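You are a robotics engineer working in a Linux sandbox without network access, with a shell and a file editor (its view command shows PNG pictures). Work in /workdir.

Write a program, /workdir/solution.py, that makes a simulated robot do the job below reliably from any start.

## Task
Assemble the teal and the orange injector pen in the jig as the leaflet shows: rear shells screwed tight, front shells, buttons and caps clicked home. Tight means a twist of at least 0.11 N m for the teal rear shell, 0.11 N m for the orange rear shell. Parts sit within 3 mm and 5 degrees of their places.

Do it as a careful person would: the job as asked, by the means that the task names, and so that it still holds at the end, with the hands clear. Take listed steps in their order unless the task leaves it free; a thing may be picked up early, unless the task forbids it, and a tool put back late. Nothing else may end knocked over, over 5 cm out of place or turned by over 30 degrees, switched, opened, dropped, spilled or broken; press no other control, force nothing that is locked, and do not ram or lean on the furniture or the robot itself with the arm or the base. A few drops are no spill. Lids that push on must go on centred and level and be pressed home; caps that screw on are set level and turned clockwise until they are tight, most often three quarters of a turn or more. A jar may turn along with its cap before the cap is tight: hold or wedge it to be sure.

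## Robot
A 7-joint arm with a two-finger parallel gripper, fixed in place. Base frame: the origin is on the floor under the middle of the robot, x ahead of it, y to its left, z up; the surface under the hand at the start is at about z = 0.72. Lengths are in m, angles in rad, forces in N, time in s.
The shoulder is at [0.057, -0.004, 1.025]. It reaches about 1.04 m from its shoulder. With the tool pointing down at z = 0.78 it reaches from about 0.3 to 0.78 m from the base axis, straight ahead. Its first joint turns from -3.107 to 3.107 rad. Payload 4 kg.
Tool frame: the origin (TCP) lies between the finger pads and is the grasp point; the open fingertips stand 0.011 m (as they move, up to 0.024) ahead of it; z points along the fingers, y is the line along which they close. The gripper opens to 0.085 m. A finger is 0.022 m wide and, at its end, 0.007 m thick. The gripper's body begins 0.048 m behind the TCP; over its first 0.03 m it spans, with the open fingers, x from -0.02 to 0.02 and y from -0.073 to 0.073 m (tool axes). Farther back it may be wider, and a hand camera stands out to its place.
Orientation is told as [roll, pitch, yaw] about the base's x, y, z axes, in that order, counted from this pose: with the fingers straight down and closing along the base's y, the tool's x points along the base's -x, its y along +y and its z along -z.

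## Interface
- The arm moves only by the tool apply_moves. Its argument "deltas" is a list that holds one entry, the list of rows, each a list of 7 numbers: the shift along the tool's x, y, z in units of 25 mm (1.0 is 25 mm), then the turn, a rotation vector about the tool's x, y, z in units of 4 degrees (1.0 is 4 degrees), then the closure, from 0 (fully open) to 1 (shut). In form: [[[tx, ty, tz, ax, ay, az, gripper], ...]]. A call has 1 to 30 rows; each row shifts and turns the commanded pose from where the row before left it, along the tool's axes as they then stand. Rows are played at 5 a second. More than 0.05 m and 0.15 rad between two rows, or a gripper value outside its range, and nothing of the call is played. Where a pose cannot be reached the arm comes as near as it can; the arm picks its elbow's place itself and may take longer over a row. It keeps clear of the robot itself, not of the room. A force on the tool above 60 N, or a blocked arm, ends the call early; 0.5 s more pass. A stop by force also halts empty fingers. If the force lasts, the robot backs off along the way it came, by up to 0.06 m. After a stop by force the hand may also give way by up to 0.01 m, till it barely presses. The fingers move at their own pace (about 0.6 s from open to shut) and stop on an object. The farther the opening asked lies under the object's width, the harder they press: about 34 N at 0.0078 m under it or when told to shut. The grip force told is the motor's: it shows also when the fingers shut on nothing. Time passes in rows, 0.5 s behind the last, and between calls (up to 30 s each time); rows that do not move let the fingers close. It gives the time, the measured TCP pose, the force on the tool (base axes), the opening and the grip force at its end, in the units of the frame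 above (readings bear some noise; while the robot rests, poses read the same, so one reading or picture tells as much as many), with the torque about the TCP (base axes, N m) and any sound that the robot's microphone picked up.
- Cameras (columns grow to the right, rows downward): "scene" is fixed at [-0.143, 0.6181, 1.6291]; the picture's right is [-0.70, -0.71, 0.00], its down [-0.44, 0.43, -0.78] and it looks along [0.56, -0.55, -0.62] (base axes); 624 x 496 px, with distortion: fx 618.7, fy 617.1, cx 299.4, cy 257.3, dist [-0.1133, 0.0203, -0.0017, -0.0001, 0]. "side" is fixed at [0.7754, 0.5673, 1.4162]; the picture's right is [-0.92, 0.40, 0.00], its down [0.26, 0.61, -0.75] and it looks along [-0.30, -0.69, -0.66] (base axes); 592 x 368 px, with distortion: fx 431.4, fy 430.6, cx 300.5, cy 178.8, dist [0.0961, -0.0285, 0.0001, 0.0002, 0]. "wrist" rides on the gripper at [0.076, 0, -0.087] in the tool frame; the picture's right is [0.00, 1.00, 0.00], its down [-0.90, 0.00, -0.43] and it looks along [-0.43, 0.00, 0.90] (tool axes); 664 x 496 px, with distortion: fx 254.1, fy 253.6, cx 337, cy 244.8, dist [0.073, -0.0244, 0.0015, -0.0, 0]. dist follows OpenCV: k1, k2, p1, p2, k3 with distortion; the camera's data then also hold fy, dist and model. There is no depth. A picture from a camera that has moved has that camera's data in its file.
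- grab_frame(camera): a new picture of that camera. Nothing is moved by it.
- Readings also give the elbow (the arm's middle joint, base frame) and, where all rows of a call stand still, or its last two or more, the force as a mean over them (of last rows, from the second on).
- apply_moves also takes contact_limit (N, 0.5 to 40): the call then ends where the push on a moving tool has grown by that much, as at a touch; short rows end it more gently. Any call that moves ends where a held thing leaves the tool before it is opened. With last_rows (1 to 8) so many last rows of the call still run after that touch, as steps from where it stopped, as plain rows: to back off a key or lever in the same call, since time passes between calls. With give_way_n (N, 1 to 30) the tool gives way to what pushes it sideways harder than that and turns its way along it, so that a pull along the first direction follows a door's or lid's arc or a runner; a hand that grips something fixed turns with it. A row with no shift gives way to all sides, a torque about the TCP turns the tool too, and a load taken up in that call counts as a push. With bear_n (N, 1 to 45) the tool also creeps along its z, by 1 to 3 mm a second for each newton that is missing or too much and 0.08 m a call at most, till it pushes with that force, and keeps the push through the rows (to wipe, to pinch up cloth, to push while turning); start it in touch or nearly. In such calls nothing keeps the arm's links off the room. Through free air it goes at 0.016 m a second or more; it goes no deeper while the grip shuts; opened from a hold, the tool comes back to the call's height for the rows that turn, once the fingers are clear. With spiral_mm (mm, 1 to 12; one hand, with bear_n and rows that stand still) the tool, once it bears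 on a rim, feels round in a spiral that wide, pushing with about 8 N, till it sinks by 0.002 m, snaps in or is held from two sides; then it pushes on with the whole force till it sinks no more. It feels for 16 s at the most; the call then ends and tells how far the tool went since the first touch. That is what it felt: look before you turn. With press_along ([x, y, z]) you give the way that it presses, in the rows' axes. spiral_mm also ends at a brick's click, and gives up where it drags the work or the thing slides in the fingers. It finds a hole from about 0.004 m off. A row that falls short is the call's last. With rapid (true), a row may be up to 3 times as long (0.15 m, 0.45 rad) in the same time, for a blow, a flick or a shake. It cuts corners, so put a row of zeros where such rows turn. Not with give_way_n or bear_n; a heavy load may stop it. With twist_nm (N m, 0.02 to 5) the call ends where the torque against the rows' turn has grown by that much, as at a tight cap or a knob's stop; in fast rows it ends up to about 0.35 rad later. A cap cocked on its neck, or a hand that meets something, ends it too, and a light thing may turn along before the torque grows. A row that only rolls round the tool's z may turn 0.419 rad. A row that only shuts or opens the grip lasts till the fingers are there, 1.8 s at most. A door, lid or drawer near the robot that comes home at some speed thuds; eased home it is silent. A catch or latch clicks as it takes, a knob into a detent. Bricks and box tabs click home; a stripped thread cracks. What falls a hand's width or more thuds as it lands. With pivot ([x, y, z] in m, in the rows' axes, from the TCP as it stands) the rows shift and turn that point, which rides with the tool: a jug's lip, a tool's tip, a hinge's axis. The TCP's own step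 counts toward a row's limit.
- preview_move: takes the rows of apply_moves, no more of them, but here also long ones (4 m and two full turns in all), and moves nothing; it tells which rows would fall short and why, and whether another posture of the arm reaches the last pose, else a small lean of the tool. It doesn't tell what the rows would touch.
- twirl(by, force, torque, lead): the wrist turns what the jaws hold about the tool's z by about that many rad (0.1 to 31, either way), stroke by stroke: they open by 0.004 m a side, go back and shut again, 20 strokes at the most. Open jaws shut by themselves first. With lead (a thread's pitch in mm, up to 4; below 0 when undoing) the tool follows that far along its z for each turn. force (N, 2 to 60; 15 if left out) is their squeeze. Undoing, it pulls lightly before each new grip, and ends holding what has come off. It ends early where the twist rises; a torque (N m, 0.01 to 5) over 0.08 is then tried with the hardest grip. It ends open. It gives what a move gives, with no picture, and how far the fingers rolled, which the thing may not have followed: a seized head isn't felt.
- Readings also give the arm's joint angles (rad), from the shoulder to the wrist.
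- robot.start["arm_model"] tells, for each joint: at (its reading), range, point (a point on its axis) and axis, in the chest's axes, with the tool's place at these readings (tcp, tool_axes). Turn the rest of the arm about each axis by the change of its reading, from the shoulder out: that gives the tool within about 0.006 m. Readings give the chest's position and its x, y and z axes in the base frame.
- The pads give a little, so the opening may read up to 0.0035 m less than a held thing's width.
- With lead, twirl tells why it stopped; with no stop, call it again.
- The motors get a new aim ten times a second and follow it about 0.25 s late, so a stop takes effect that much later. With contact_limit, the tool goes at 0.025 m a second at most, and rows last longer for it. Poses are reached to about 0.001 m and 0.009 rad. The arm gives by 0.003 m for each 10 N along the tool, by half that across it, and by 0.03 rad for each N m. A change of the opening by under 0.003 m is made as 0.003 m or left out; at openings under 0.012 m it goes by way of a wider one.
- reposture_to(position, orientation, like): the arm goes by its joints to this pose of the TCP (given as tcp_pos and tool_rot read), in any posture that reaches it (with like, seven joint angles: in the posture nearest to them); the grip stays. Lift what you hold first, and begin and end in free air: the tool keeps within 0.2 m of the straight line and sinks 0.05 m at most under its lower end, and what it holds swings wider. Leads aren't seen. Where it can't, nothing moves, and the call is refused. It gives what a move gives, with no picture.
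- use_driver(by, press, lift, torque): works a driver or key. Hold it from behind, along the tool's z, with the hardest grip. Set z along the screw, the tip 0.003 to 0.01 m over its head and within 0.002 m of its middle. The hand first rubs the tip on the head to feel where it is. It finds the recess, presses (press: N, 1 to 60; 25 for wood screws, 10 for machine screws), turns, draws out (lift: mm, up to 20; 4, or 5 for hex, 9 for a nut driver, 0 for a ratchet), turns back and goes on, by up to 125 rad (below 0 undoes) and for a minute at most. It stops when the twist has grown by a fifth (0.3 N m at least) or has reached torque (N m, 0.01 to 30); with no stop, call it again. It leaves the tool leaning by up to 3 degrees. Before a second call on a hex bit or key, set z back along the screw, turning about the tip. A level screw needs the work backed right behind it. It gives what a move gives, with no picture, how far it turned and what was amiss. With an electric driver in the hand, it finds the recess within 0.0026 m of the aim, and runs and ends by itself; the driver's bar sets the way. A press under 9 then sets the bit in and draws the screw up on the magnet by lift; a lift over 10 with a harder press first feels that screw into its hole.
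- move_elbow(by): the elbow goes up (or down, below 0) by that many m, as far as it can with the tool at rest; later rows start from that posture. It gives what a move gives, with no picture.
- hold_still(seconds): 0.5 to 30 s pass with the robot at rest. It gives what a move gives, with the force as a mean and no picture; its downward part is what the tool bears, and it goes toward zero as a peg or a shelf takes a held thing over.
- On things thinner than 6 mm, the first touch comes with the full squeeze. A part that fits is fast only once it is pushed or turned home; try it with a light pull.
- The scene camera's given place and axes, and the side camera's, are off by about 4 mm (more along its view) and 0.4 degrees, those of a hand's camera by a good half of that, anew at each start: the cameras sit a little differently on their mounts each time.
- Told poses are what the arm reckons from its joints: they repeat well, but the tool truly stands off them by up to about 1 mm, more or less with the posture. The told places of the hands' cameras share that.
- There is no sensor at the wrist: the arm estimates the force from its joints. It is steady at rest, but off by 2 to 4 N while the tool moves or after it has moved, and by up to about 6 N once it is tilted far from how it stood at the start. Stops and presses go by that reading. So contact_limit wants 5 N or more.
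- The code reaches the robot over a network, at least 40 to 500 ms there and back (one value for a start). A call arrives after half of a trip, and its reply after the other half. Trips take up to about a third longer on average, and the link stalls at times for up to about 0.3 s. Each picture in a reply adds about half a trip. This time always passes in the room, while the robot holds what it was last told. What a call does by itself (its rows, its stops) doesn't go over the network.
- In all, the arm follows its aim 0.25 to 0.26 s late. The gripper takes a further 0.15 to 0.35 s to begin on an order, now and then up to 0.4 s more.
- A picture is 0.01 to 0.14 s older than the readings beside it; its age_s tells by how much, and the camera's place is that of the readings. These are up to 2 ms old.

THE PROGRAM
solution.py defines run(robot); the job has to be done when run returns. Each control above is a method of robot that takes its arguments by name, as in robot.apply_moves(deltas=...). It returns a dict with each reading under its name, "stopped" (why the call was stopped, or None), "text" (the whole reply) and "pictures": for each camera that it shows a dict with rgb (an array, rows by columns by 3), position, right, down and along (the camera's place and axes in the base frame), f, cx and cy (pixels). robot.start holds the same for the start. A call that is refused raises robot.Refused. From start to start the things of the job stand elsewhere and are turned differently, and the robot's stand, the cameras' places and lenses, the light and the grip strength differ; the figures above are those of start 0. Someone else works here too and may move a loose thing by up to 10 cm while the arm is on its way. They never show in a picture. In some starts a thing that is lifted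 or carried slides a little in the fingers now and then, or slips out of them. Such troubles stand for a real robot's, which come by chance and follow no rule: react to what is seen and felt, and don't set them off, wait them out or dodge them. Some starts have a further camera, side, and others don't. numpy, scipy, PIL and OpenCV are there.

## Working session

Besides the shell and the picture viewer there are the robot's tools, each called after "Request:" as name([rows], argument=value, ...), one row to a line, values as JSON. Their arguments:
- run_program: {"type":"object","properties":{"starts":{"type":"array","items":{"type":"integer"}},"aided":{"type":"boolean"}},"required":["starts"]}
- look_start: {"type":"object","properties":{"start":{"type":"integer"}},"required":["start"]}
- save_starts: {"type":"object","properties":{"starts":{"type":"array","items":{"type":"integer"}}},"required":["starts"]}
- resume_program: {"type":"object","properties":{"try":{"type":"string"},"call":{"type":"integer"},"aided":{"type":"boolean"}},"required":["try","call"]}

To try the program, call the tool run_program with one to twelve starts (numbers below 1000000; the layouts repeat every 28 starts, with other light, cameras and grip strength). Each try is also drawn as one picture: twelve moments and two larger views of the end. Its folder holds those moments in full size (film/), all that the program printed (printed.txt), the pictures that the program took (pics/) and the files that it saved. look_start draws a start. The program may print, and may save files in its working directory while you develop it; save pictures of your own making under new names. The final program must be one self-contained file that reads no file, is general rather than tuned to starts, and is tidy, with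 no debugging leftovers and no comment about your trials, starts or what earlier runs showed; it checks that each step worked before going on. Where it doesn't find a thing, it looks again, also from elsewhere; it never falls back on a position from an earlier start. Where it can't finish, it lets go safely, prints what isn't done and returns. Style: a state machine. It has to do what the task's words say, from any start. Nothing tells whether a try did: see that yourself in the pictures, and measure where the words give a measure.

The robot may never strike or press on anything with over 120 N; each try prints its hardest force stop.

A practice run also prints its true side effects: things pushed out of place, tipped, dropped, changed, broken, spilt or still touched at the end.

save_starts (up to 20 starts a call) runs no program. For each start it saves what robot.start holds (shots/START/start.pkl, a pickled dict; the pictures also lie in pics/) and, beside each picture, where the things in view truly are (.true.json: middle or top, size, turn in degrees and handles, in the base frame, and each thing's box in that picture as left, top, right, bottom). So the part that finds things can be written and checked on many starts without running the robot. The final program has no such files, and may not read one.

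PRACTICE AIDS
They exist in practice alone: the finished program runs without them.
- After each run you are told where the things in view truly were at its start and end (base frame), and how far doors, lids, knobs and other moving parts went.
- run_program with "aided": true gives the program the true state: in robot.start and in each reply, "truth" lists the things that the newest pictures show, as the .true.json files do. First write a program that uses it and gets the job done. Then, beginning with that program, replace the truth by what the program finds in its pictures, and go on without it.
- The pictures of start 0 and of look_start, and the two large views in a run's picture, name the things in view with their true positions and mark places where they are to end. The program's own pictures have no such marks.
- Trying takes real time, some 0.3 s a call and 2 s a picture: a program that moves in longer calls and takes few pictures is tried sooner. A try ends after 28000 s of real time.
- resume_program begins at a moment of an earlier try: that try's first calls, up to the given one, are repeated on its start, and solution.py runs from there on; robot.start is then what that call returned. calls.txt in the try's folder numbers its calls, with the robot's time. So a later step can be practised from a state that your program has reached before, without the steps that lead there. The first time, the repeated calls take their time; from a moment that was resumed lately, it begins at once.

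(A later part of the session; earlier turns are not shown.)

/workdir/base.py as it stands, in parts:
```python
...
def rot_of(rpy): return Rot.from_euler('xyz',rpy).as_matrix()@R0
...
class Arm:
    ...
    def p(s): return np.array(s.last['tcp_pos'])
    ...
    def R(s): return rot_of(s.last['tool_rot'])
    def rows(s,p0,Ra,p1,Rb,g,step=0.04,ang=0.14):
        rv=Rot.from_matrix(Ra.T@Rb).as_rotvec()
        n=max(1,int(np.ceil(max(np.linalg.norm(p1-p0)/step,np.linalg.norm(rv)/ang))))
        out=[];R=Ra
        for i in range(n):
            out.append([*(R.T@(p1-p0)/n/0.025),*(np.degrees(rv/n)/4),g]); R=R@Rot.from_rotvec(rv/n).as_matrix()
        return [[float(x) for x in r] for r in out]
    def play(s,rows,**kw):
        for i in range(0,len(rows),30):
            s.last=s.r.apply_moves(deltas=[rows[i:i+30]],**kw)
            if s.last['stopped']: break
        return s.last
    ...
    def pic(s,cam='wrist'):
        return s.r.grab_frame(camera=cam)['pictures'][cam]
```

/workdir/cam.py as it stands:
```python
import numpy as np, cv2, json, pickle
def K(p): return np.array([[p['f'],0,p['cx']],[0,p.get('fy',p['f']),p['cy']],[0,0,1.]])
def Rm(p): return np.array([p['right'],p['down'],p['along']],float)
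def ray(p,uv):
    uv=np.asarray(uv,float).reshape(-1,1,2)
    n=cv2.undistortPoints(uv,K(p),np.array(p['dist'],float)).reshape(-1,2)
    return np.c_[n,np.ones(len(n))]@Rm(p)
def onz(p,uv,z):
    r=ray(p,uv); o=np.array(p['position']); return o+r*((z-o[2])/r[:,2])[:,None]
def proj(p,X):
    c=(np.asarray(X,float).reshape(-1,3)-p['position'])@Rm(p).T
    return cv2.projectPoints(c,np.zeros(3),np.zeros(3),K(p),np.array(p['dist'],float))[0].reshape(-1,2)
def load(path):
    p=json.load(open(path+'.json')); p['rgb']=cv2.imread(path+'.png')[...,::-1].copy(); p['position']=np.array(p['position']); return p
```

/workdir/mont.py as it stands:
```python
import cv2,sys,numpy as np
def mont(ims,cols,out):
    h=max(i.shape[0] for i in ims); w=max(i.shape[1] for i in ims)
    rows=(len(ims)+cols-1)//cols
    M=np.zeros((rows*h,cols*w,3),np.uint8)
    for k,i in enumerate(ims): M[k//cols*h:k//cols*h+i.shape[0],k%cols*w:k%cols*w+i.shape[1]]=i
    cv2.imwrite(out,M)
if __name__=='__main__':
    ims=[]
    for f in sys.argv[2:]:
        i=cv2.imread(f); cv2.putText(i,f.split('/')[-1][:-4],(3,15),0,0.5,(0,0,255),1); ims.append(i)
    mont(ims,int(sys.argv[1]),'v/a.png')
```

View /workdir/v/a.png

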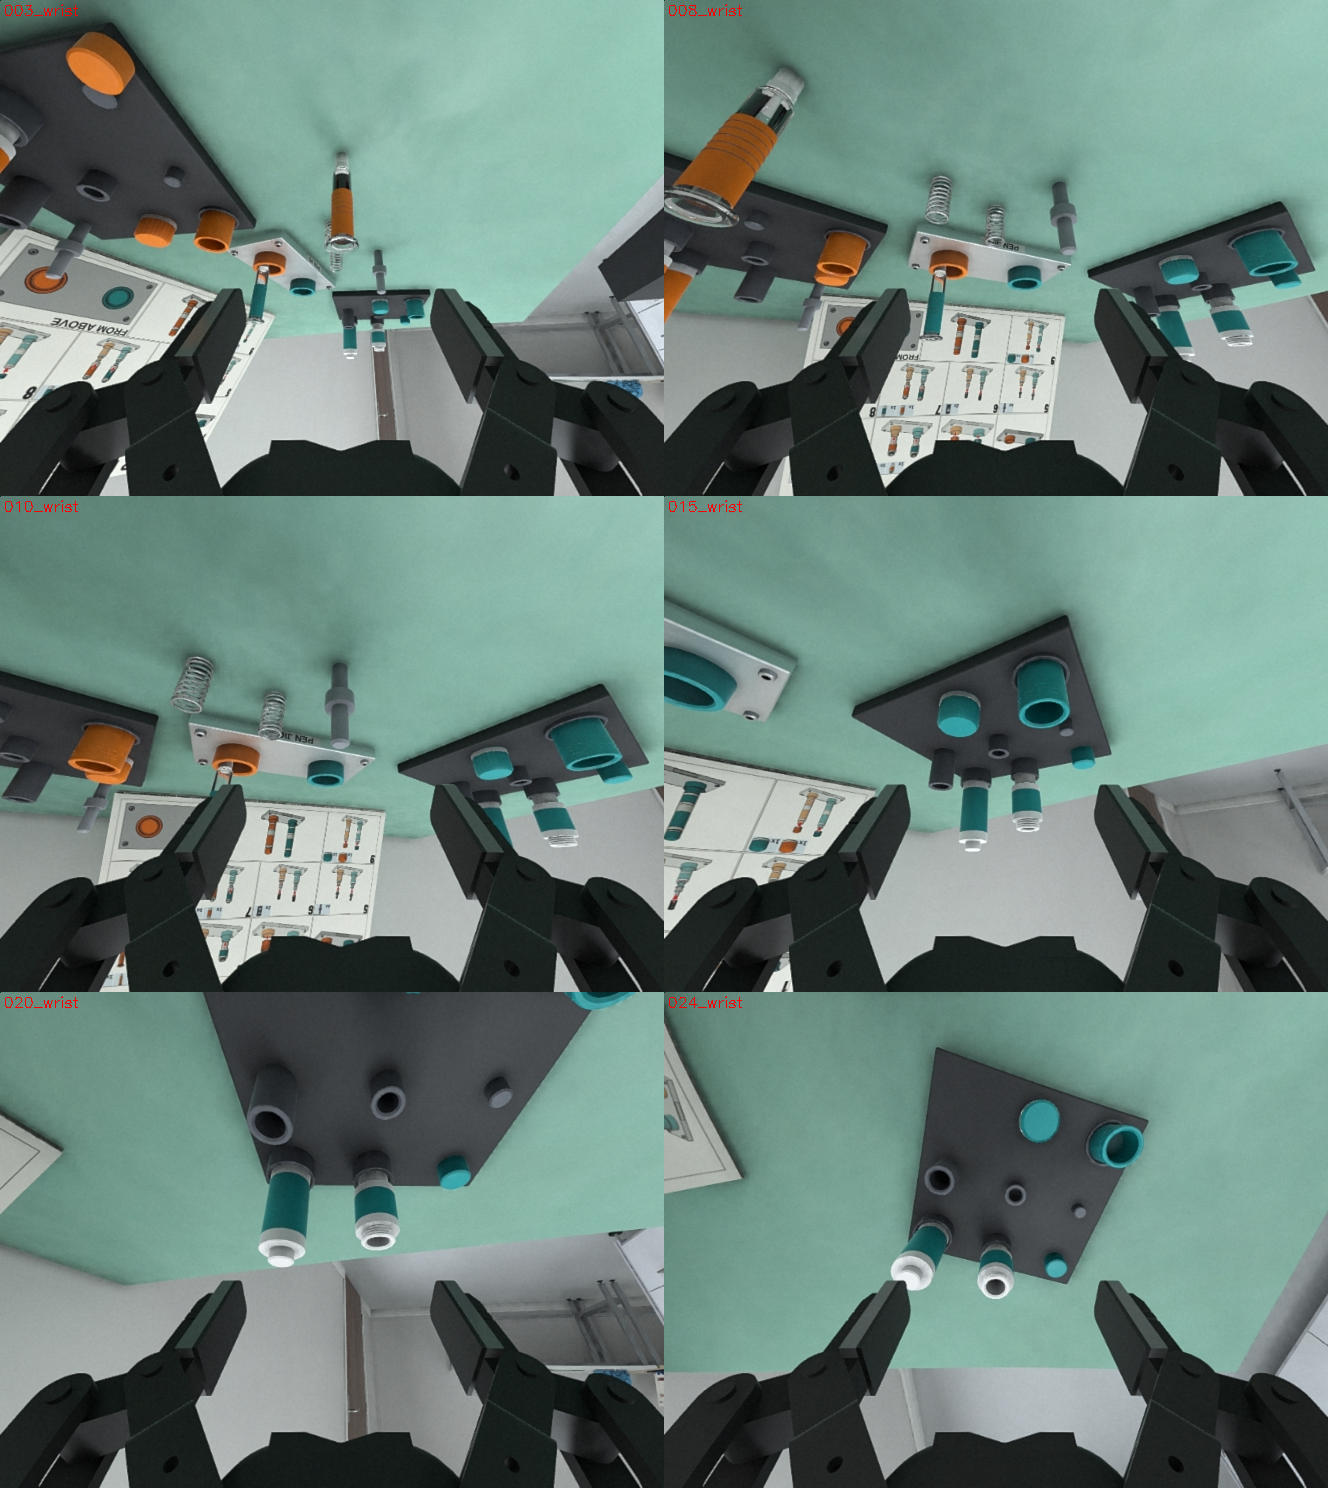

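```bash
cd /workdir; cat > rect.py <<'E'
from cam import *
from mont import mont
def side(p,xy,z0,H=0.09,W=0.022,s=8000):
    c=np.array([*xy,z0]); d=c-p['position']; d[2]=0; d/=np.linalg.norm(d); r=np.array([d[1],-d[0],0])
    uu,zz=np.meshgrid(np.arange(-W,W,1/s),np.arange(H,-0.012,-1/s))
    X=c+uu[...,None]*r+zz[...,None]*np.array([0,0,1])
    uv=proj(p,X).reshape(*uu.shape,2).astype(np.float32)
    im=cv2.remap(p['rgb'][...,::-1].copy(),uv[...,0],uv[...,1],cv2.INTER_CUBIC)
    for k in range(0,int(H*1000),5):
        y=int((H-k/1000)*s); cv2.line(im,(0,y),(14,y),(0,0,255),1); cv2.putText(im,str(k),(14,y+4),0,0.4,(0,0,255),1)
    for k in range(-20,21,5):
        x=int((W+k/1000)*s); cv2.line(im,(x,0),(x,12),(0,0,255),1)
    dd=c+[0,0,H/2]-p['position']; cv2.putText(im,'el %.0f'%np.degrees(np.arcsin(-dd[2]/np.linalg.norm(dd))),(40,30),0,0.5,(0,0,255),1)
    return im
if __name__=='__main__':
    L=lambda n:load(f'runs/005_start0/pics/{n:03d}_wrist')
    mont([side(L(3),(0.486,-0.213),0.72,0.1),side(L(10),(0.495,-0.049),0.72,0.1),side(L(10),(0.527,-0.131),0.72,0.1),side(L(15),(0.472,0.137),0.732,0.1),
     side(L(15),(0.532,0.120),0.732,0.1),side(L(20),(0.565,0.235),0.732,0.1),side(L(20),(0.624,0.218),0.732,0.1),side(L(3),(0.572,-0.321),0.732,0.1)],4,'v/a.png')
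E
python3 rect.py
```

```text
(no output)
```

View /workdir/v/a.png

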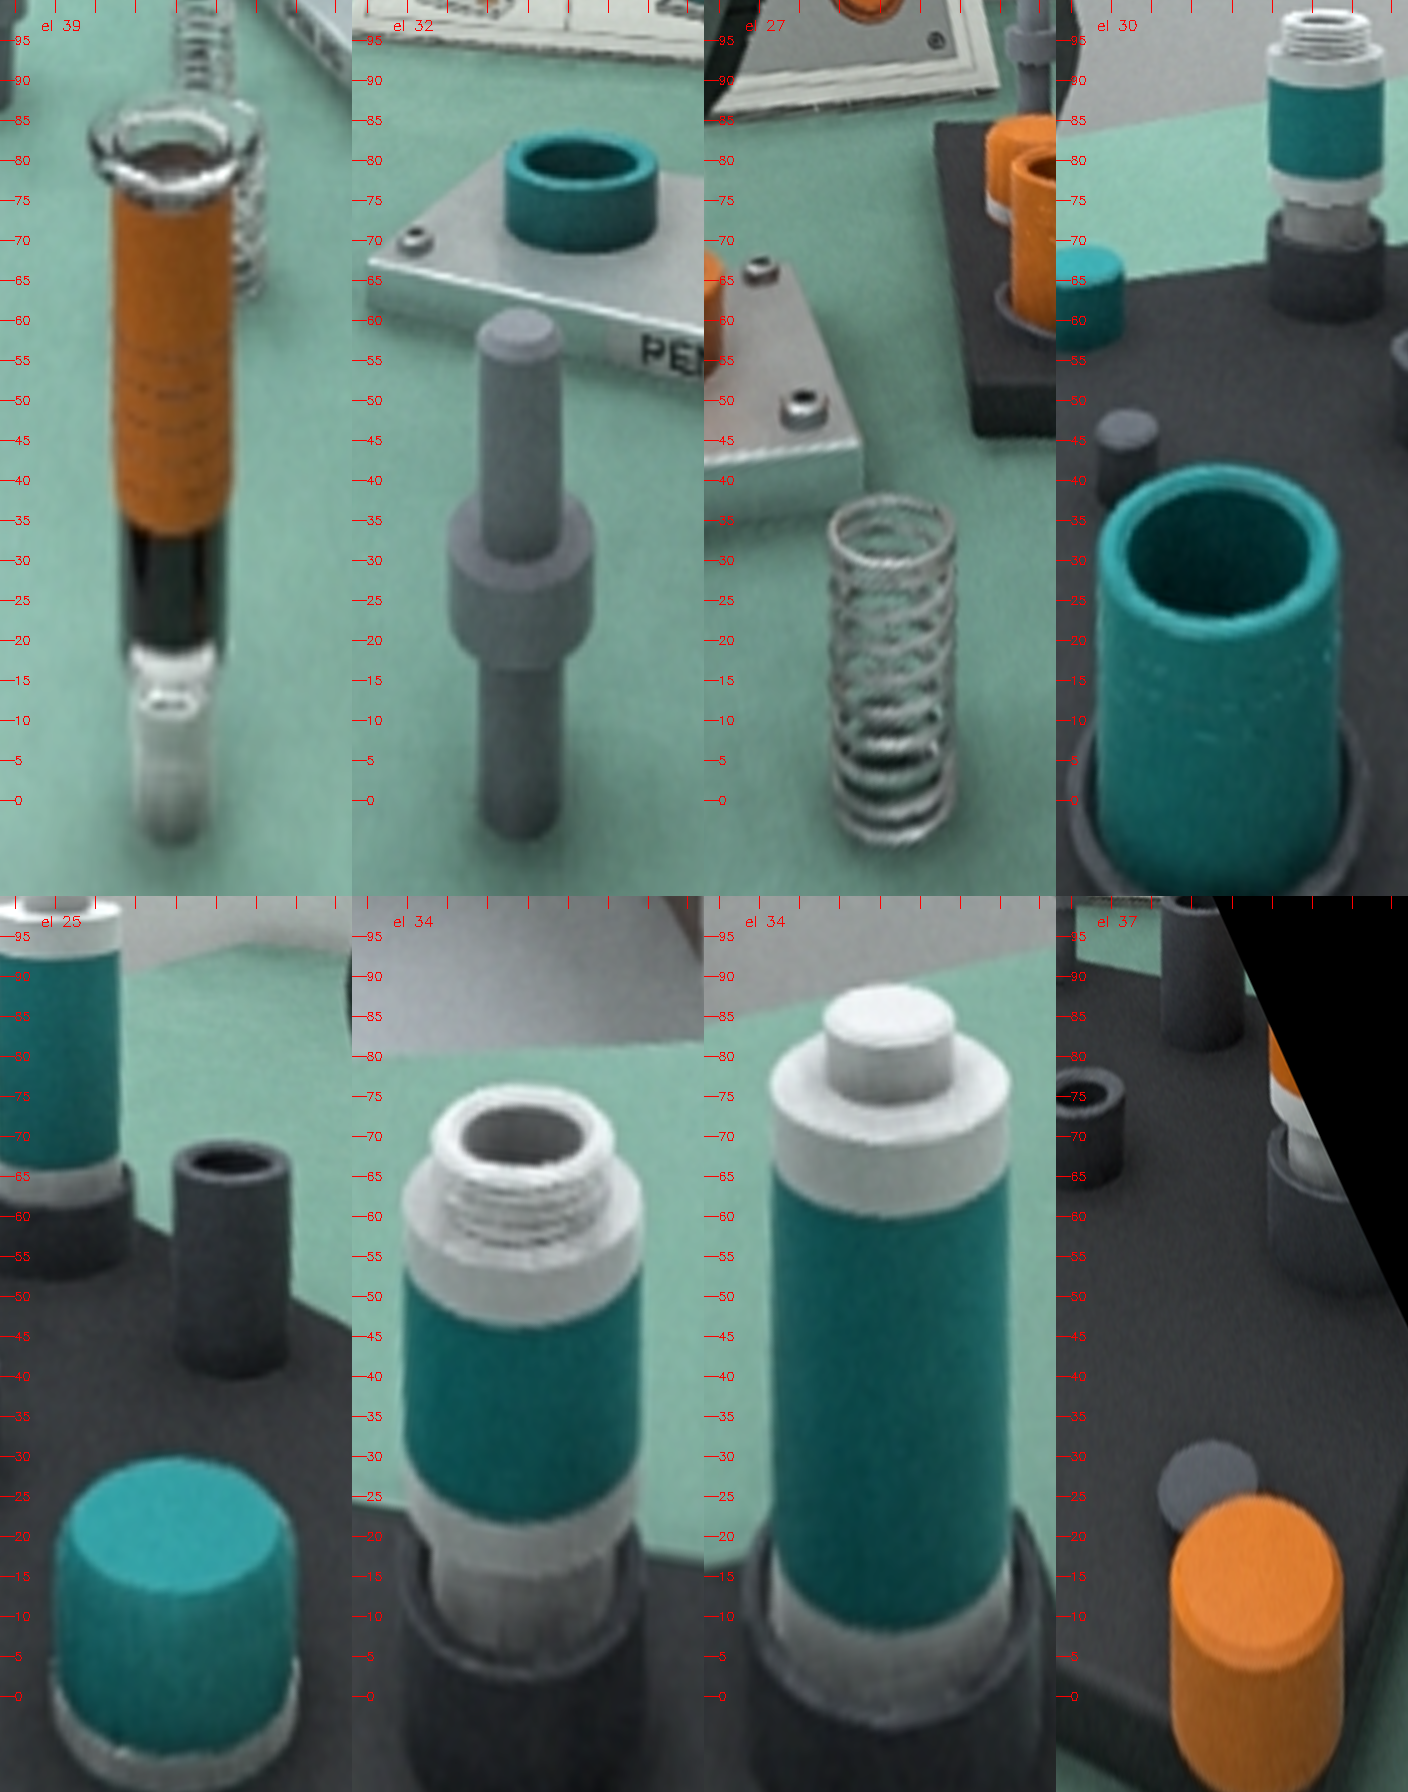

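```bash
cd /workdir; P=runs/005_start0/pics; python3 mont.py 2 $P/034_wrist.png $P/041_wrist.png $P/049_wrist.png $P/055_wrist.png; ls $P | grep side
```

```text
000_side.json
000_side.png
046_side.json
046_side.png
050_side.json
050_side.png
053_side.json
053_side.png
056_side.json
056_side.png
```

View /workdir/v/a.png

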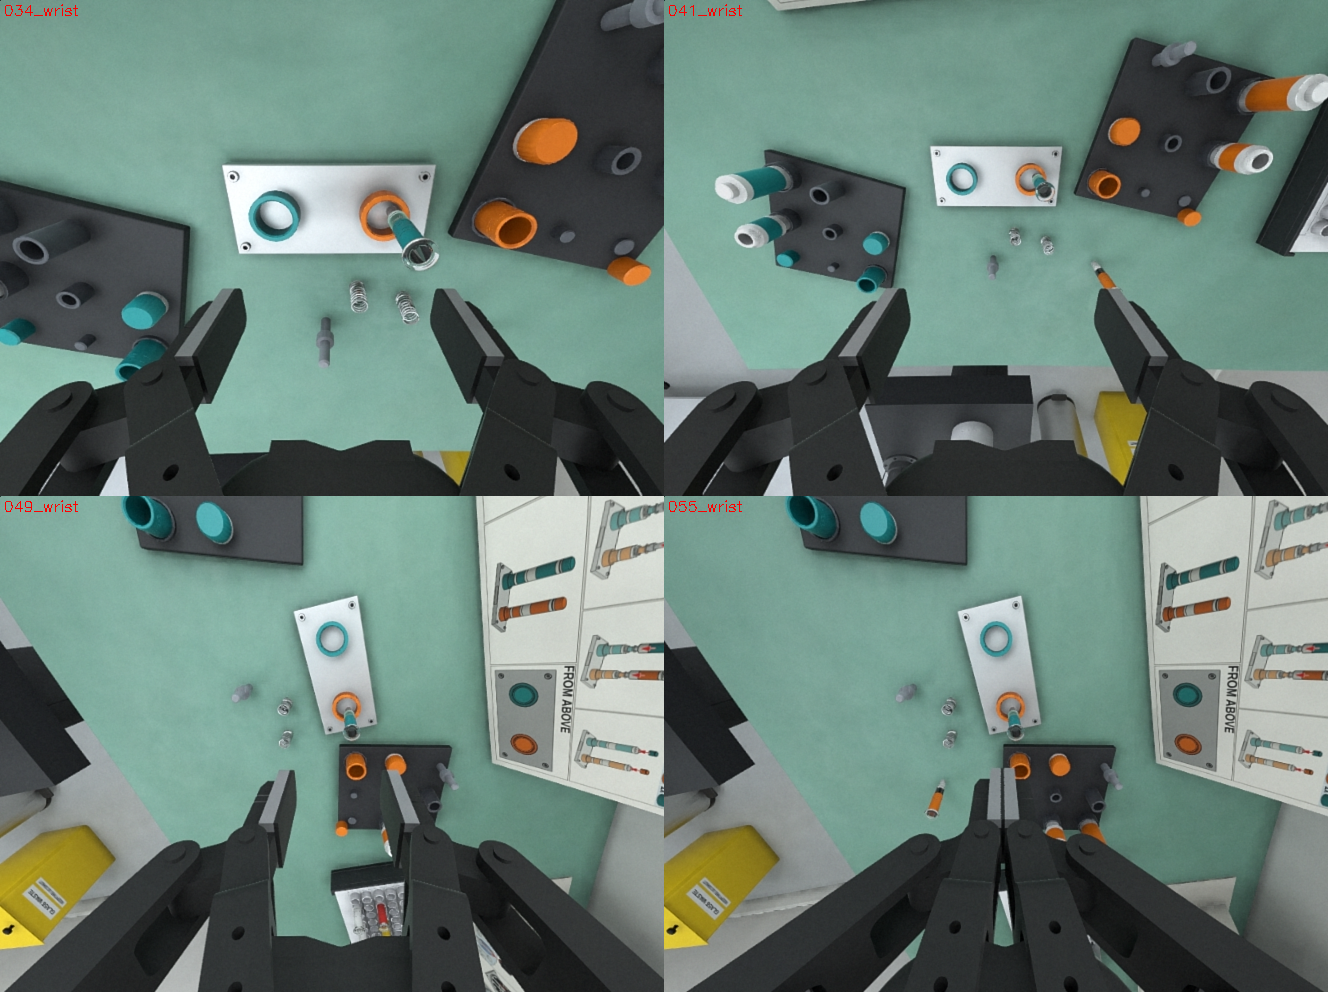

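```bash
cd /workdir
cat > vis.py <<'E'
import numpy as np, cv2
from scipy.spatial.transform import Rotation
MM=1e-3
UP=np.array([0,0,1.])
def unit(v): return v/np.linalg.norm(v,axis=-1,keepdims=True)
def turn(v): return Rotation.from_rotvec(v).as_matrix()
def across(a):
    u=unit(np.cross(a,[1.,0,0] if abs(a[0])<0.8 else [0,1.,0])); return u,np.cross(a,u)
def sample(img,uv):
    m=uv.reshape(-1,2).astype(np.float32); n=len(m)
    m=np.concatenate([m,np.zeros((-n%512+(512 if n==0 else 0),2),np.float32)]).reshape(-1,512,2)
    out=cv2.remap(img,m,None,cv2.INTER_LINEAR,borderMode=cv2.BORDER_REPLICATE)
    return out.reshape(-1,*img.shape[2:])[:n].reshape(uv.shape[:-1]+img.shape[2:])
class View:
    def __init__(s,pic,mount=np.zeros(6)):
        s.pic=pic; s.rgb=np.asarray(pic['rgb'])
        s.told_R=np.array([pic['right'],pic['down'],pic['along']],float); s.told_o=np.array(pic['position'],float)
        s.f=np.array([pic['f'],pic.get('fy',pic['f'])]); s.c=np.array([pic['cx'],pic['cy']]); s.dist=np.array(pic.get('dist',np.zeros(5)),float)
        s.img=cv2.GaussianBlur(s.rgb.astype(np.float32),(0,0),0.6)
        s.set_mount(mount)
        s.free=np.ones(s.rgb.shape[:2],np.float32)
        s.free[:3]=s.free[-3:]=0; s.free[:,:3]=s.free[:,-3:]=0
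    def set_mount(s,m):
        s.o=s.told_o+m[:3]@s.told_R; s.R=turn(m[3:])@s.told_R
    def project(s,X):
        c=(X-s.o)@s.R.T
        z=np.maximum(c[...,2],1e-3)
        x=np.clip(c[...,0]/z,-1.6,1.6); y=np.clip(c[...,1]/z,-1.25,1.25)
        r2=x*x+y*y; k1,k2,p1,p2,k3=s.dist
        q=np.minimum(r2,2.7); k=1+q*(k1+q*(k2+q*k3))
        return np.stack([x*k+2*p1*x*y+p2*(r2+2*x*x),y*k+p1*(r2+2*y*y)+2*p2*x*y],-1)*s.f+s.c
class Shape:
    def __init__(s,stack,rims):
        s.stack=np.array(stack,float)*MM  # h0,h1,r
        s.rims=np.array(rims,float)*MM    # h,r
def hidden(P,o,base,axis,stack):
    d=o-P; q=P-base
    qh=q@axis; dh=d@axis; dh=np.where(abs(dh)<1e-9,1e-9,dh)
    qr=q-qh[:,None]*axis; dr=d-dh[:,None]*axis
    A=(dr*dr).sum(1)[:,None]+1e-12; B=(qr*dr).sum(1)[:,None]; C=(qr*qr).sum(1)[:,None]-(stack[:,2]-0.15*MM)**2
    disc=B*B-A*C; root=np.sqrt(np.maximum(disc,0))
    ta=(stack[:,0]+0.1*MM-qh[:,None])/dh[:,None]; tb=(stack[:,1]-0.1*MM-qh[:,None])/dh[:,None]
    lo=np.maximum(np.maximum((-B-root)/A,np.minimum(ta,tb)),0); hi=np.minimum(np.minimum((-B+root)/A,np.maximum(ta,tb)),1)
    return ((disc>0)&(hi>lo)).any(1)
def outline(shape,base,axis,o,gap=1.5*MM):
    u,v=across(axis); P=[];T=[];I=[]
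    for i,(h,r) in enumerate(shape.rims):
        t=np.linspace(0,2*np.pi,max(12,int(2*np.pi*r/gap)),endpoint=False)[:,None]
        P.append(base+h*axis+r*(np.cos(t)*u+np.sin(t)*v)); T.append(np.cos(t)*v-np.sin(t)*u); I+=[i]*len(t)
    w=o-base; w=w-(w@axis)*axis; dist=np.linalg.norm(w); w=w/max(dist,1e-9); side=np.cross(axis,w)
    for i,(h0,h1,r) in enumerate(shape.stack):
        if dist>1.3*r:
            h=np.arange(h0+gap/2,h1,gap)[:,None]; c=r/dist
            for sg in (1,-1):
                P.append(base+h*axis+r*(c*w+sg*np.sqrt(1-c*c)*side)); T.append(np.tile(axis,(len(h),1))); I+=[100+i]*len(h)
    P=np.concatenate(P);T=np.concatenate(T);I=np.array(I)
    ok=~hidden(P,o,base,axis,shape.stack)
    return P[ok],T[ok],I[ok]
def normals(view,P,T):
    uv=view.project(P); t=view.project(P+T*MM)-uv
    L=np.linalg.norm(t,axis=1); t=t/np.maximum(L,1e-9)[:,None]
    return uv,np.stack([-t[:,1],t[:,0]],1),L
def peaks(view,uv,n,reach):
    k=np.arange(-reach-1.5,reach+1.51,0.5)
    prof=sample(view.img,uv[:,None]+k[None,:,None]*n[:,None])
    g=np.linalg.norm(prof[:,4:]-prof[:,:-4],axis=2); k=k[2:-2]
    a,b,c=g[:,:-2],g[:,1:-1],g[:,2:]
    top=(b>a)&(b>=c)
    at=k[1:-1]+0.25*(a-c)/np.minimum(a-2*b+c,-1e-6)
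    return np.where(top,at,0),np.where(top,b*b/(b*b+20.**2),0)
E
cat > t1.py <<'E'
from vis import *
from cam import load
from mont import mont
import sys
ns=[3,8,10,15,20,24,27,29,31,34,36,38,41,43]
V=[View(load(f'runs/005_start0/pics/{n:03d}_wrist')) for n in ns]
for v in V:
    cv2.fillPoly(v.free,[np.array([[0,496],[0,425],[65,378],[100,385],[170,350],[215,286],[246,286],[250,330],[222,390],[215,440],[270,437],[412,437],[465,440],[460,390],[428,325],[430,286],[462,286],[510,350],[580,382],[615,378],[664,410],[664,496]])],0)
def ortho(v,c,z,W,s):
    uu,vv=np.meshgrid(np.arange(-W,W,1/s),np.arange(-W,W,1/s))
    X=np.stack([c[0]-vv,c[1]-uu,uu*0+z],-1)
    return sample(v.rgb[...,::-1].copy(),v.project(X))
if __name__=='__main__':
    ims=[ortho(V[i],(0.625,-0.055),0.732,0.1,3000) for i in (8,9,10)]+[ortho(V[i],(0.565,0.19),0.732,0.12,2500) for i in (5,6,7)]
    mont(ims,3,'v/a.png')
E
python3 t1.py
```

```text
(no output)
```

View /workdir/v/a.png

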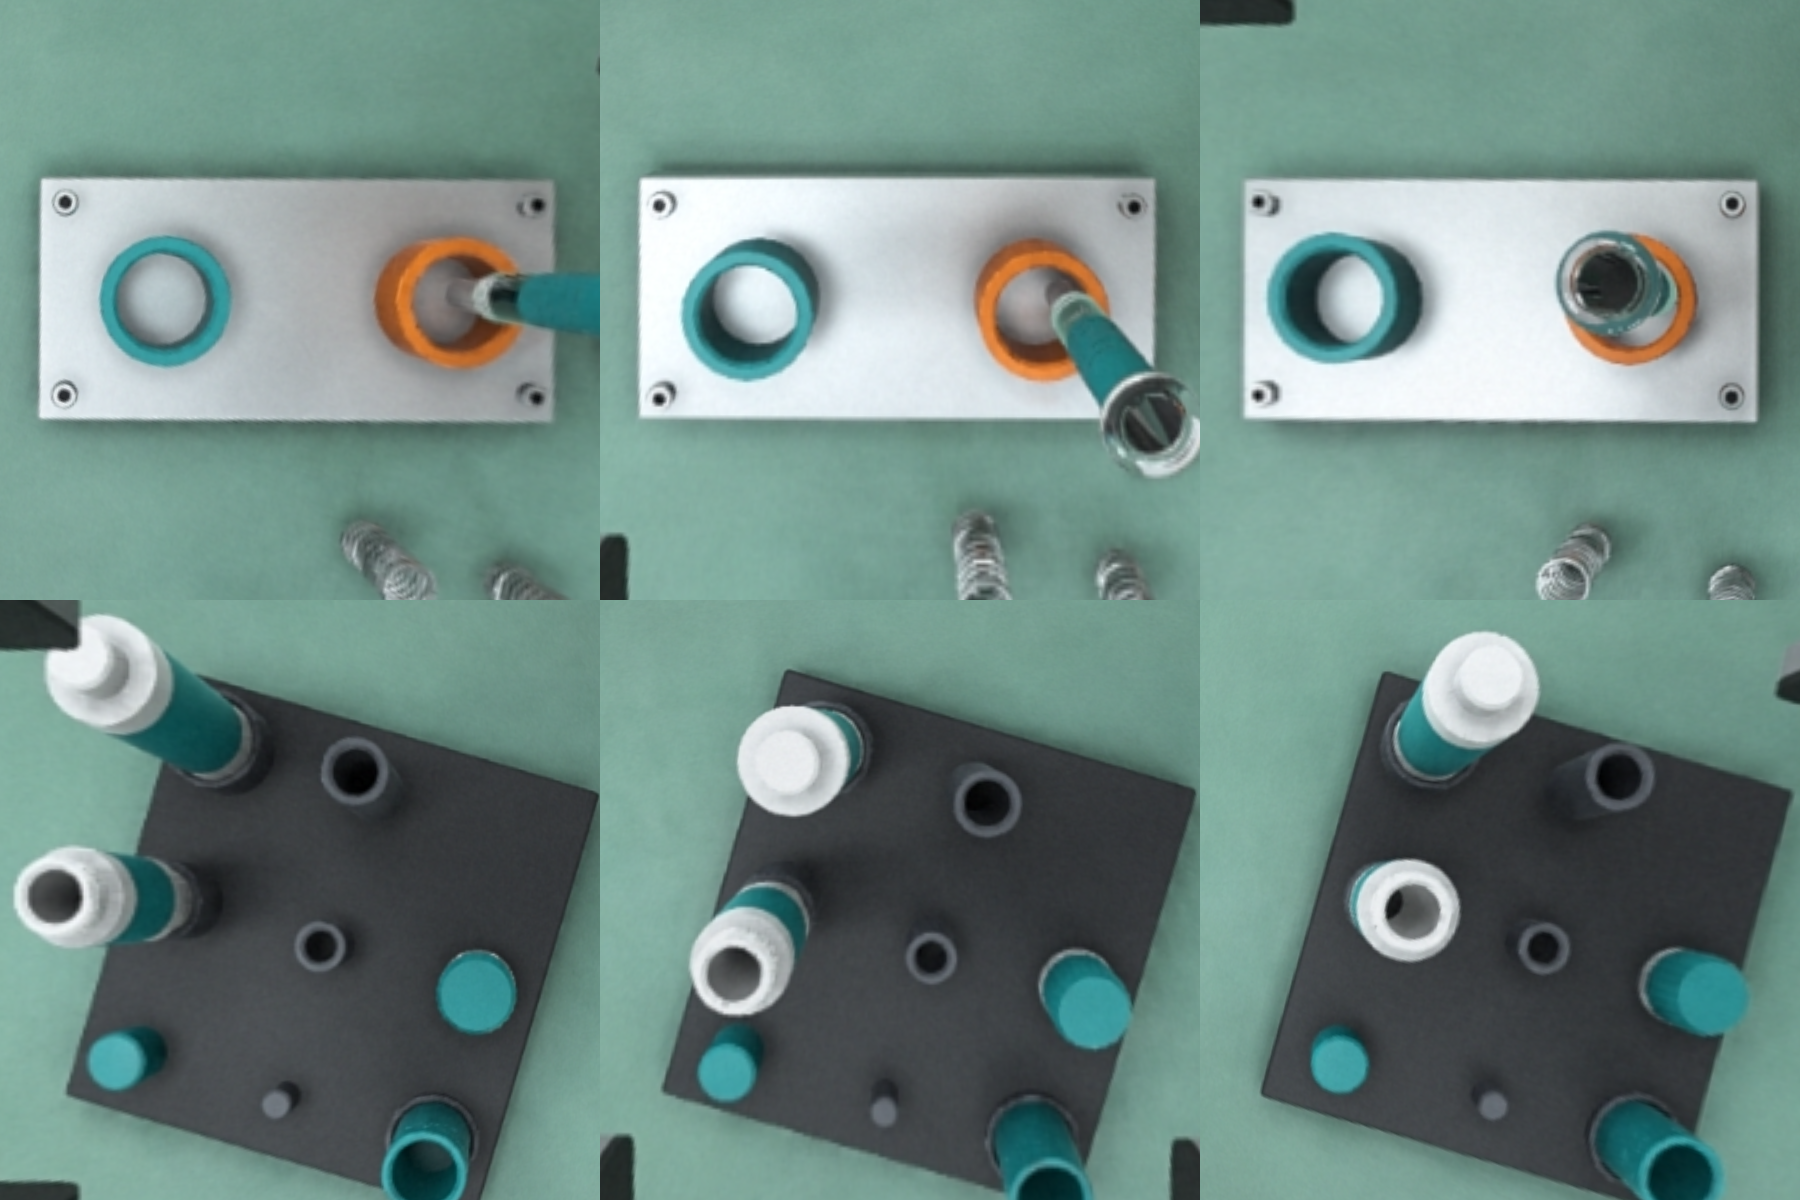

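```bash
cd /workdir; cat >> vis.py <<'E'
def fit_edges(gather,place,x0,prior,widths=(2.5,1.5,1.0,0.7,0.5)):
    """gather(x)->[(view,P,T,carry)], where carry(x') gives the pixels of P under other parameters."""
    x=np.array(x0,float); H=np.diag(1/np.square(prior))
    for w in widths:
        J=[];AT=[];ST=[]
        for view,P,T,carry in gather(x):
            place(x)
            uv,n,L=normals(view,P,T)
            ok=(sample(view.free,uv)>0.99)&(L>0.05)
            if not ok.any(): continue
            at,st=peaks(view,uv[ok],n[ok],np.ceil(2.5*w))
            cols=[]
            for i in range(len(x)):
                d=np.zeros(len(x)); d[i]=1e-5
                cols.append(((carry(x+d)-uv)*n).sum(1)[ok]/1e-5)
            J.append(np.stack(cols,1)); AT.append(at); ST.append(st*np.minimum(L[ok],1.5)[:,None])
        place(x)
        J=np.concatenate(J);AT=np.concatenate(AT);ST=np.concatenate(ST); d=np.zeros(len(x))
        for _ in range(8):
            k=ST*np.exp(-0.5*((AT-(J@d)[:,None])/w)**2)
            tot=k.sum(1); aim=(k*AT).sum(1)/(tot+1e-9); W=tot/(tot+0.3)/(4*w*w+1)
            d=np.linalg.solve((J.T*W)@J+H,(J.T*W)@aim-H@(x-x0))
        x=x+d
    place(x)
    return x,np.linalg.inv((J.T*W)@J+H),(tot/(tot+0.3)).mean()
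E
cat > t2.py <<'E'
from t1 import *
# shapes as functions of dims
def cyl(d): return d
SH={
'ring':(lambda h,R,r:([(0,h,R)],[(0,R),(h,R),(h,r)]),[16,20,15.5]),
'nose':(lambda h,R,r:([(0,h,R)],[(h,R),(h,r)]),[31.5,14.6,11.3]),
'safety':(lambda h,R,r,b:([(0,h-1,R),(h-1,h,r)],[(h,r),(b,R)]),[22,14.6,13,3.5]),
'button':(lambda h,R,r:([(0,h-1,R),(h-1,h,r)],[(h,r),(0,R)]),[16,10.5,9.7]),
'front':(lambda h0,h1,h2,h3,h4,r0,R,r1,r2:([(14,h0,r0),(h0,h3,R),(h3,h4,r1)],[(h1,R),(h2,R),(h3,R),(h4,r1),(h4,r2),(h0,R)]),[27,32,54,62,70,11,14.6,11,7.7]),
'rear':(lambda h1,h2,h3,h4,R,r1:([(14,h3,R),(h3,h4,r1)],[(h1,R),(h2,R),(h3,R),(h4,r1),(h3,r1)]),[20,68,76,84,14.6,8]),
'rod':(lambda h1,h2,h3,r,R,r2:([(0,h1,r),(h1,h2,R),(h2,h3-1,r2)],[(0,r),(h1,R),(h2,R),(h2,r2),(h3-1,r2)]),[23,33,58,5,9,5]),
'syr':(lambda h0,h1,h2,h3,r0,r,R:([(0,h0,r0),(h0,h1,r-0.3),(h1,h3-2,r),(h3-2,h3,R)],[(0,r0),(h1,r),(h3,R)]),[18,38,78,82,4.3,7.3,10.5]),
'spring':(lambda h,R:([(0,h,R)],[(0,R),(h,R)]),[34,7.7]),
}
TH=[('ring',0.625,-0.0088,.732),('ring',0.625,-0.1015,.732),('nose',.472,.137,.732),('nose',.621,-.194,.732),('safety',.532,.120,.732),('safety',.681,-.208,.732),('button',.505,.252,.732),('button',.572,-.321,.732),
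('front',.565,.235,.732),('front',.654,-.325,.732),('rear',.624,.218,.732),('rear',.715,-.338,.732),('rod',.495,-.049,.72),('rod',.751,-.231,.732),('syr',.627,-.108,.732),('syr',.486,-.213,.72),('spring',.527,-.131,.72),('spring',.541,-.082,.72)]
def mk(k,d): return Shape(*SH[k][0](*d))
dims={k:np.array(v[1],float) for k,v in SH.items()}
pos=np.array([t[1:] for t in TH]); mount=np.zeros(6)
near=lambda v,p: np.linalg.norm(v.o-p)<0.3
def stepA():
    global pos,mount
    def place(x):
        for v in V: v.set_mount(x[:6])
    def gather(x):
        out=[]
        for v in V:
            place(x); PP=[];TT=[];II=[]
            for i,t in enumerate(TH):
                b=np.r_[x[6+2*i:8+2*i],t[3]]
                if not near(v,b): continue
                P,T,I=outline(mk(t[0],dims[t[0]]),b,UP,v.o); PP.append(P);TT.append(T);II+=[i]*len(P)
            if not PP: continue
            P=np.concatenate(PP);T=np.concatenate(TT);II=np.array(II)
            def carry(y,v=v,P=P,II=II):
                v.set_mount(y[:6]); d=(y-x)[6:].reshape(-1,2)[II]; return v.project(P+np.c_[d,np.zeros(len(d))])
            out.append((v,P,T,carry))
        return out
    x,C,q=fit_edges(gather,place,np.r_[mount,pos[:,:2].ravel()],np.r_[[.003]*3,[.005]*3,[.003]*2*len(TH)])
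    mount=x[:6]; pos[:,:2]=x[6:].reshape(-1,2); print('mount',(mount*1e3).round(2),(np.sqrt(np.diag(C))[:6]*1e3).round(2),q)
def stepB(k):
    def gather(x):
        out=[]
        for v in V:
            for i,t in enumerate(TH):
                if t[0]!=k or not near(v,pos[i]): continue
                sh=mk(k,x*1e3); P,T,I=outline(sh,pos[i],UP,v.o)
                def carry(y,v=v,P=P,I=I,i=i,sh=sh):
                    s2=mk(k,y*1e3); rad=P-pos[i]; rad[:,2]=0; rad=unit(rad)
                    rim=I<100; dh=np.where(rim,(s2.rims-sh.rims)[np.where(rim,I,0),0],0)
                    dr=np.where(rim,(s2.rims-sh.rims)[np.where(rim,I,0),1],(s2.stack-sh.stack)[np.where(rim,0,I-100),2])
                    return v.project(P+dh[:,None]*UP+dr[:,None]*rad)
                out.append((v,P,T,carry))
        return out
    x,C,q=fit_edges(gather,lambda x:0,dims[k]*MM,np.full(len(dims[k]),.003)); dims[k]=x*1e3; print(k,dims[k].round(2),round(q,2))
for it in range(2):
    stepA()
    for k in SH: stepB(k)
print(((pos-np.array([t[1:] for t in TH]))[:,:2]*1e3).round(1).tolist(), pos[:2])
np.save('v/mount0.npy',mount)
E
time python3 t2.py
```

```text
mount [-0.99 -1.2   3.51  4.78 -5.3   1.76] [0.1  0.11 0.11 0.54 0.46 0.35] 0.5128400177734254
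ring [15.71 19.82 14.96] 0.59
nose [31.64 14.59 11.24] 0.59
safety [22.35 14.93 12.83  1.04] 0.55
button [14.84 10.53 10.48] 0.61
front [27.62 34.08 55.9  61.85 69.17 11.14 14.68 11.14  7.56] 0.58
rear [21.72 67.68 76.09 83.8  14.6   7.88] 0.57
rod [24.23 33.26 58.11  5.17  8.91  5.08] 0.55
syr [18.   39.29 78.   82.27  3.62  7.35  9.12] 0.44
spring [31.78  6.29] 0.38
mount [-1.01 -1.19  4.04  4.64 -5.41  2.37] [0.1  0.11 0.09 0.51 0.44 0.33] 0.5615849602867815
ring [15.68 19.77 14.95] 0.6
nose [31.63 14.55 11.17] 0.59
safety [22.26 14.82 12.74  1.27] 0.61
button [14.82 10.49 10.45] 0.62
front [27.76 34.17 55.89 61.87 69.17 11.12 14.63 11.1   7.54] 0.58
rear [21.94 67.71 76.09 83.74 14.56  7.85] 0.57
rod [24.22 33.2  57.93  5.18  8.92  5.08] 0.58
syr [18.   40.37 78.   81.53  4.91  7.37  9.35] 0.51
spring [31.99  6.64] 0.42
[[0.1, -0.5], [0.2, 2.1], [-0.4, 0.9], [-0.5, 0.5], [-0.7, 0.7], [0.2, 0.3], [-0.0, 1.4], [-0.1, 0.3], [-0.2, 1.1], [2.5, 6.1], [0.5, 0.8], [0.0, 0.0], [0.2, 0.6], [-0.1, 0.4], [-0.1, 0.4], [-0.2, 0.2], [1.6, 1.6], [-0.6, 1.3]] [[ 0.62509273 -0.00928824  0.732     ]
 [ 0.62518301 -0.09935848  0.732     ]]
real	0m4.194s
user	0m5.342s
sys	0m0.177s
```

```bash
cd /workdir
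cat base.py > solution.py; cat >> solution.py <<'E'
def run(robot):
    a=Arm(robot)
    cp,cR=a.p,a.R
    def to(p,R,tag='',extra=0,**kw):
        nonlocal cp,cR
        p=np.array(p,float)
        a.play(a.rows(cp,cR,p,R,a.g)+[[0,0,0,0,0,0,a.g]]*extra,**kw); cp,cR=p,R
        e=(a.p-p)*1e3; er=Rot.from_matrix(a.R@R.T).as_rotvec()*1e3
        print(tag,a.last['time'],'err',e.round(1),er.round(0),a.last['contact_force'],a.last['stopped'])
    R=rot_of([0,0,2.6])
    P=np.array([0.62,-0.06,0.9])
    to(P,R,'big')
    to(P,R,'again'); to(P,R,'again',5)
    for i in range(1,6): to(P+[0.0003*i,0,0],R,'x%.1f'%(0.3*i))
    for i in range(1,6): to(P+[0.0015,0.0003*i,0],R,'y%.1f'%(0.3*i))
    for i in range(1,6): to(P+[0.0015,0.0015,-0.005*i],R,'z%.1f'%(5*i))
    for k in range(3):
        to(P+[0.05*(k-1),0.1,0.05],R,'far'); to(P,R,'back')
        for j in range(3):
            e=a.p-P; er=a.R@R.T
            to(cp-e,er.T@cR,'corr'); print('    true err',((a.p-P)*1e3).round(1),(Rot.from_matrix(a.R@R.T).as_rotvec()*1e3).round(0))
        to(cp+[0,0,-0.02],cR,'down'); print('    true err',((a.p-P)*1e3).round(1),(Rot.from_matrix(a.R@R.T).as_rotvec()*1e3).round(0))
    print(robot.preview_move(deltas=[[[0,0,0,0,0,20,0],[20,0,0,0,0,0,0]]])['text'])
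E
```

```text
(no output)
```

Request:
run_program(starts=[2])

```text
start 2: the program ran to its end; ended at 34 s after 37 calls; force stops 0; side effects: none; picture: runs/006_start2/film.png
truly, at the start (base frame, m): teal nose cap middle [0.506, 0.18, 0.748], turned -89.0 degrees; teal labelled syringe middle [0.724, 0.14, 0.761], turned 161.0 degrees; plunger rod middle [0.579, 0.407, 0.749], turned -108.0 degrees; drive spring middle [0.614, 0.216, 0.749], turned 135.0 degrees; orange nose cap middle [0.556, -0.129, 0.748], turned -93.0 degrees; orange labelled syringe middle [0.528, 0.02, 0.761], turned -115.0 degrees; plunger rod middle [0.796, -0.145, 0.749], turned -135.0 degrees; drive spring middle [0.548, 0.08, 0.737], turned 81.0 degrees; teal front shell middle [0.566, 0.3, 0.767], turned -89.0 degrees; teal rear shell middle [0.628, 0.301, 0.774], turned -89.0 degrees; teal trigger button middle [0.504, 0.3, 0.74], turned -89.0 degrees; teal safety cap middle [0.568, 0.18, 0.743], turned -89.0 degrees; orange front shell middle [0.611, -0.253, 0.767], turned -93.0 degrees; orange rear shell middle [0.673, -0.256, 0.774], turned -93.0 degrees; orange trigger button middle [0.549, -0.249, 0.74], turned -93.0 degrees; orange safety cap middle [0.618, -0.133, 0.743], turned -93.0 degrees
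truly, at the end (base frame, m): teal nose cap middle [0.506, 0.18, 0.748], turned -89.0 degrees; teal labelled syringe middle [0.724, 0.14, 0.761], turned 161.0 degrees; plunger rod middle [0.579, 0.407, 0.749], turned -108.0 degrees; drive spring middle [0.614, 0.216, 0.749], turned 135.0 degrees; orange nose cap middle [0.556, -0.129, 0.748], turned -93.0 degrees; orange labelled syringe middle [0.528, 0.02, 0.761], turned -115.0 degrees; plunger rod middle [0.796, -0.145, 0.749], turned -135.0 degrees; drive spring middle [0.548, 0.08, 0.737], turned 81.0 degrees; teal front shell middle [0.566, 0.3, 0.767], turned -89.0 degrees; teal rear shell middle [0.628, 0.301, 0.774], turned -89.0 degrees; teal trigger button middle [0.504, 0.3, 0.74], turned -89.0 degrees; teal safety cap middle [0.568, 0.18, 0.743], turned -89.0 degrees; orange front shell middle [0.611, -0.253, 0.767], turned -93.0 degrees; orange rear shell middle [0.673, -0.256, 0.774], turned -93.0 degrees; orange trigger button middle [0.549, -0.249, 0.74], turned -93.0 degrees; orange safety cap middle [0.618, -0.133, 0.743], turned -93.0 degrees
.9, 0.7, 1.2] None
z20.0 17.9 err [-87.6 189.7  81.8] [ 3.000e+00 -1.000e+00 -1.441e+03] [1.1, 0.5, 1.5] None
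z25.0 18.7 err [-87.8 190.   81.4] [ 3.000e+00 -1.000e+00 -1.441e+03] [1.8, 0.8, 1.9] None
far 19.4 err [-30.1  96.9  11.9] [ 2.000e+00  1.000e+00 -1.441e+03] [0.7, 0.4, 0.1] None
back 20.8 err [-173.7  134.5   11.5] [    6.    -4. -1441.] [1.7, 0.0, -0.3] None
corr 22.0 err [-368.2  235.3   20.8] [    8.    -7. -2624.] [1.3, 0.2, 0.0] None
    true err [-194.5  100.8    9.3] [    3.    -2. -1183.]
corr 22.7 err [-567.8  337.    29.8] [ -11.    8. 2494.] [1.3, 0.1, 0.5] None
    true err [-199.6  101.7    9. ] [    2.    -4. -1165.]
corr 23.5 err [-774.8  450.9   38.3] [ -11.   -8. 1391.] [1.4, -0.3, -0.4] None
    true err [-207.   113.9    8.5] [    9.   -10. -1103.]
down 24.2 err [-774.7  451.5   38. ] [ -11.   -7. 1390.] [1.0, -0.3, 1.2] None
    true err [-206.9  114.5  -11.8] [    8.   -10. -1104.]
far 25.0 err [-215.6    8.8  -60.7] [    7.   -11. -1078.] [1.7, 1.2, -0.4] None
back 26.2 err [-303.   61.  -62.] [    7.   -17. -1078.] [2.0, -0.1, 0.9] None
corr 27.2 err [-600.    98.1 -118.4] [    7.   -31. -2069.] [1.2, 0.6, 0.4] None
    true err [-297.    37.1  -56.4] [   2.  -12. -991.]
corr 27.9 err [-898.7  134.2 -173.9] [   15.   -44. -3051.] [2.1, 1.3, -0.5] None
    true err [-298.7   36.1  -55.5] [   2.  -13. -982.]
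corr 28.9 err [-1264.8   172.1  -217.7] [ -23.   35. 2474.] [1.6, 0.6, 0.0] None
    true err [-366.1   37.9  -43.8] [  -1.  -19. -758.]
down 29.7 err [-1264.9   172.1  -198.6] [ -17.   38. 2472.] [1.2, 0.4, -0.2] None
    true err [-366.2   37.9  -44.7] [  -3.  -14. -760.]
far 30.4 err [-397.1  -88.4  -97.8] [  -1.   -7. -874.] [-0.1, 1.1, -0.2] None
back 31.2 err [-359.6    8.6  -53.8] [  -3.  -13. -872.] [2.3, 0.4, 1.0] None
corr 31.9 err [-719.    17.3 -107.6] [   -6.   -23. -1744.] [2.3, 0.3, 1.0] None
    true err [-359.4    8.7  -53.8] [  -2.  -10. -872.]
corr 32.7 err [-1078.4    26.   -161.4] [   -7.   -34. -2616.] [2.2, 0.0, 0.9] None
    true err [-359.4    8.7  -53.8] [  -2.  -10. -872.]
corr 33.5 err [-1437.8    34.7  -215.1] [   5.   36. 2795.] [2.2, 0.1, 0.9] None
    true err [-359.4    8.7  -53.7] [  -2.  -10. -872.]
down 34.2 err [-1436.2    33.2  -205.6] [   5.   36. 2795.] [1.0, -0.4, 0.7] None
    true err [-357.8    7.2  -64.2] [  -2.  -10. -872.]
would fall short: row 2 (row 2: joint 4 at its end (1 is at the shoulder); short by 0.497 m and 0.0 rad; another posture of the arm reaches the last pose)
```

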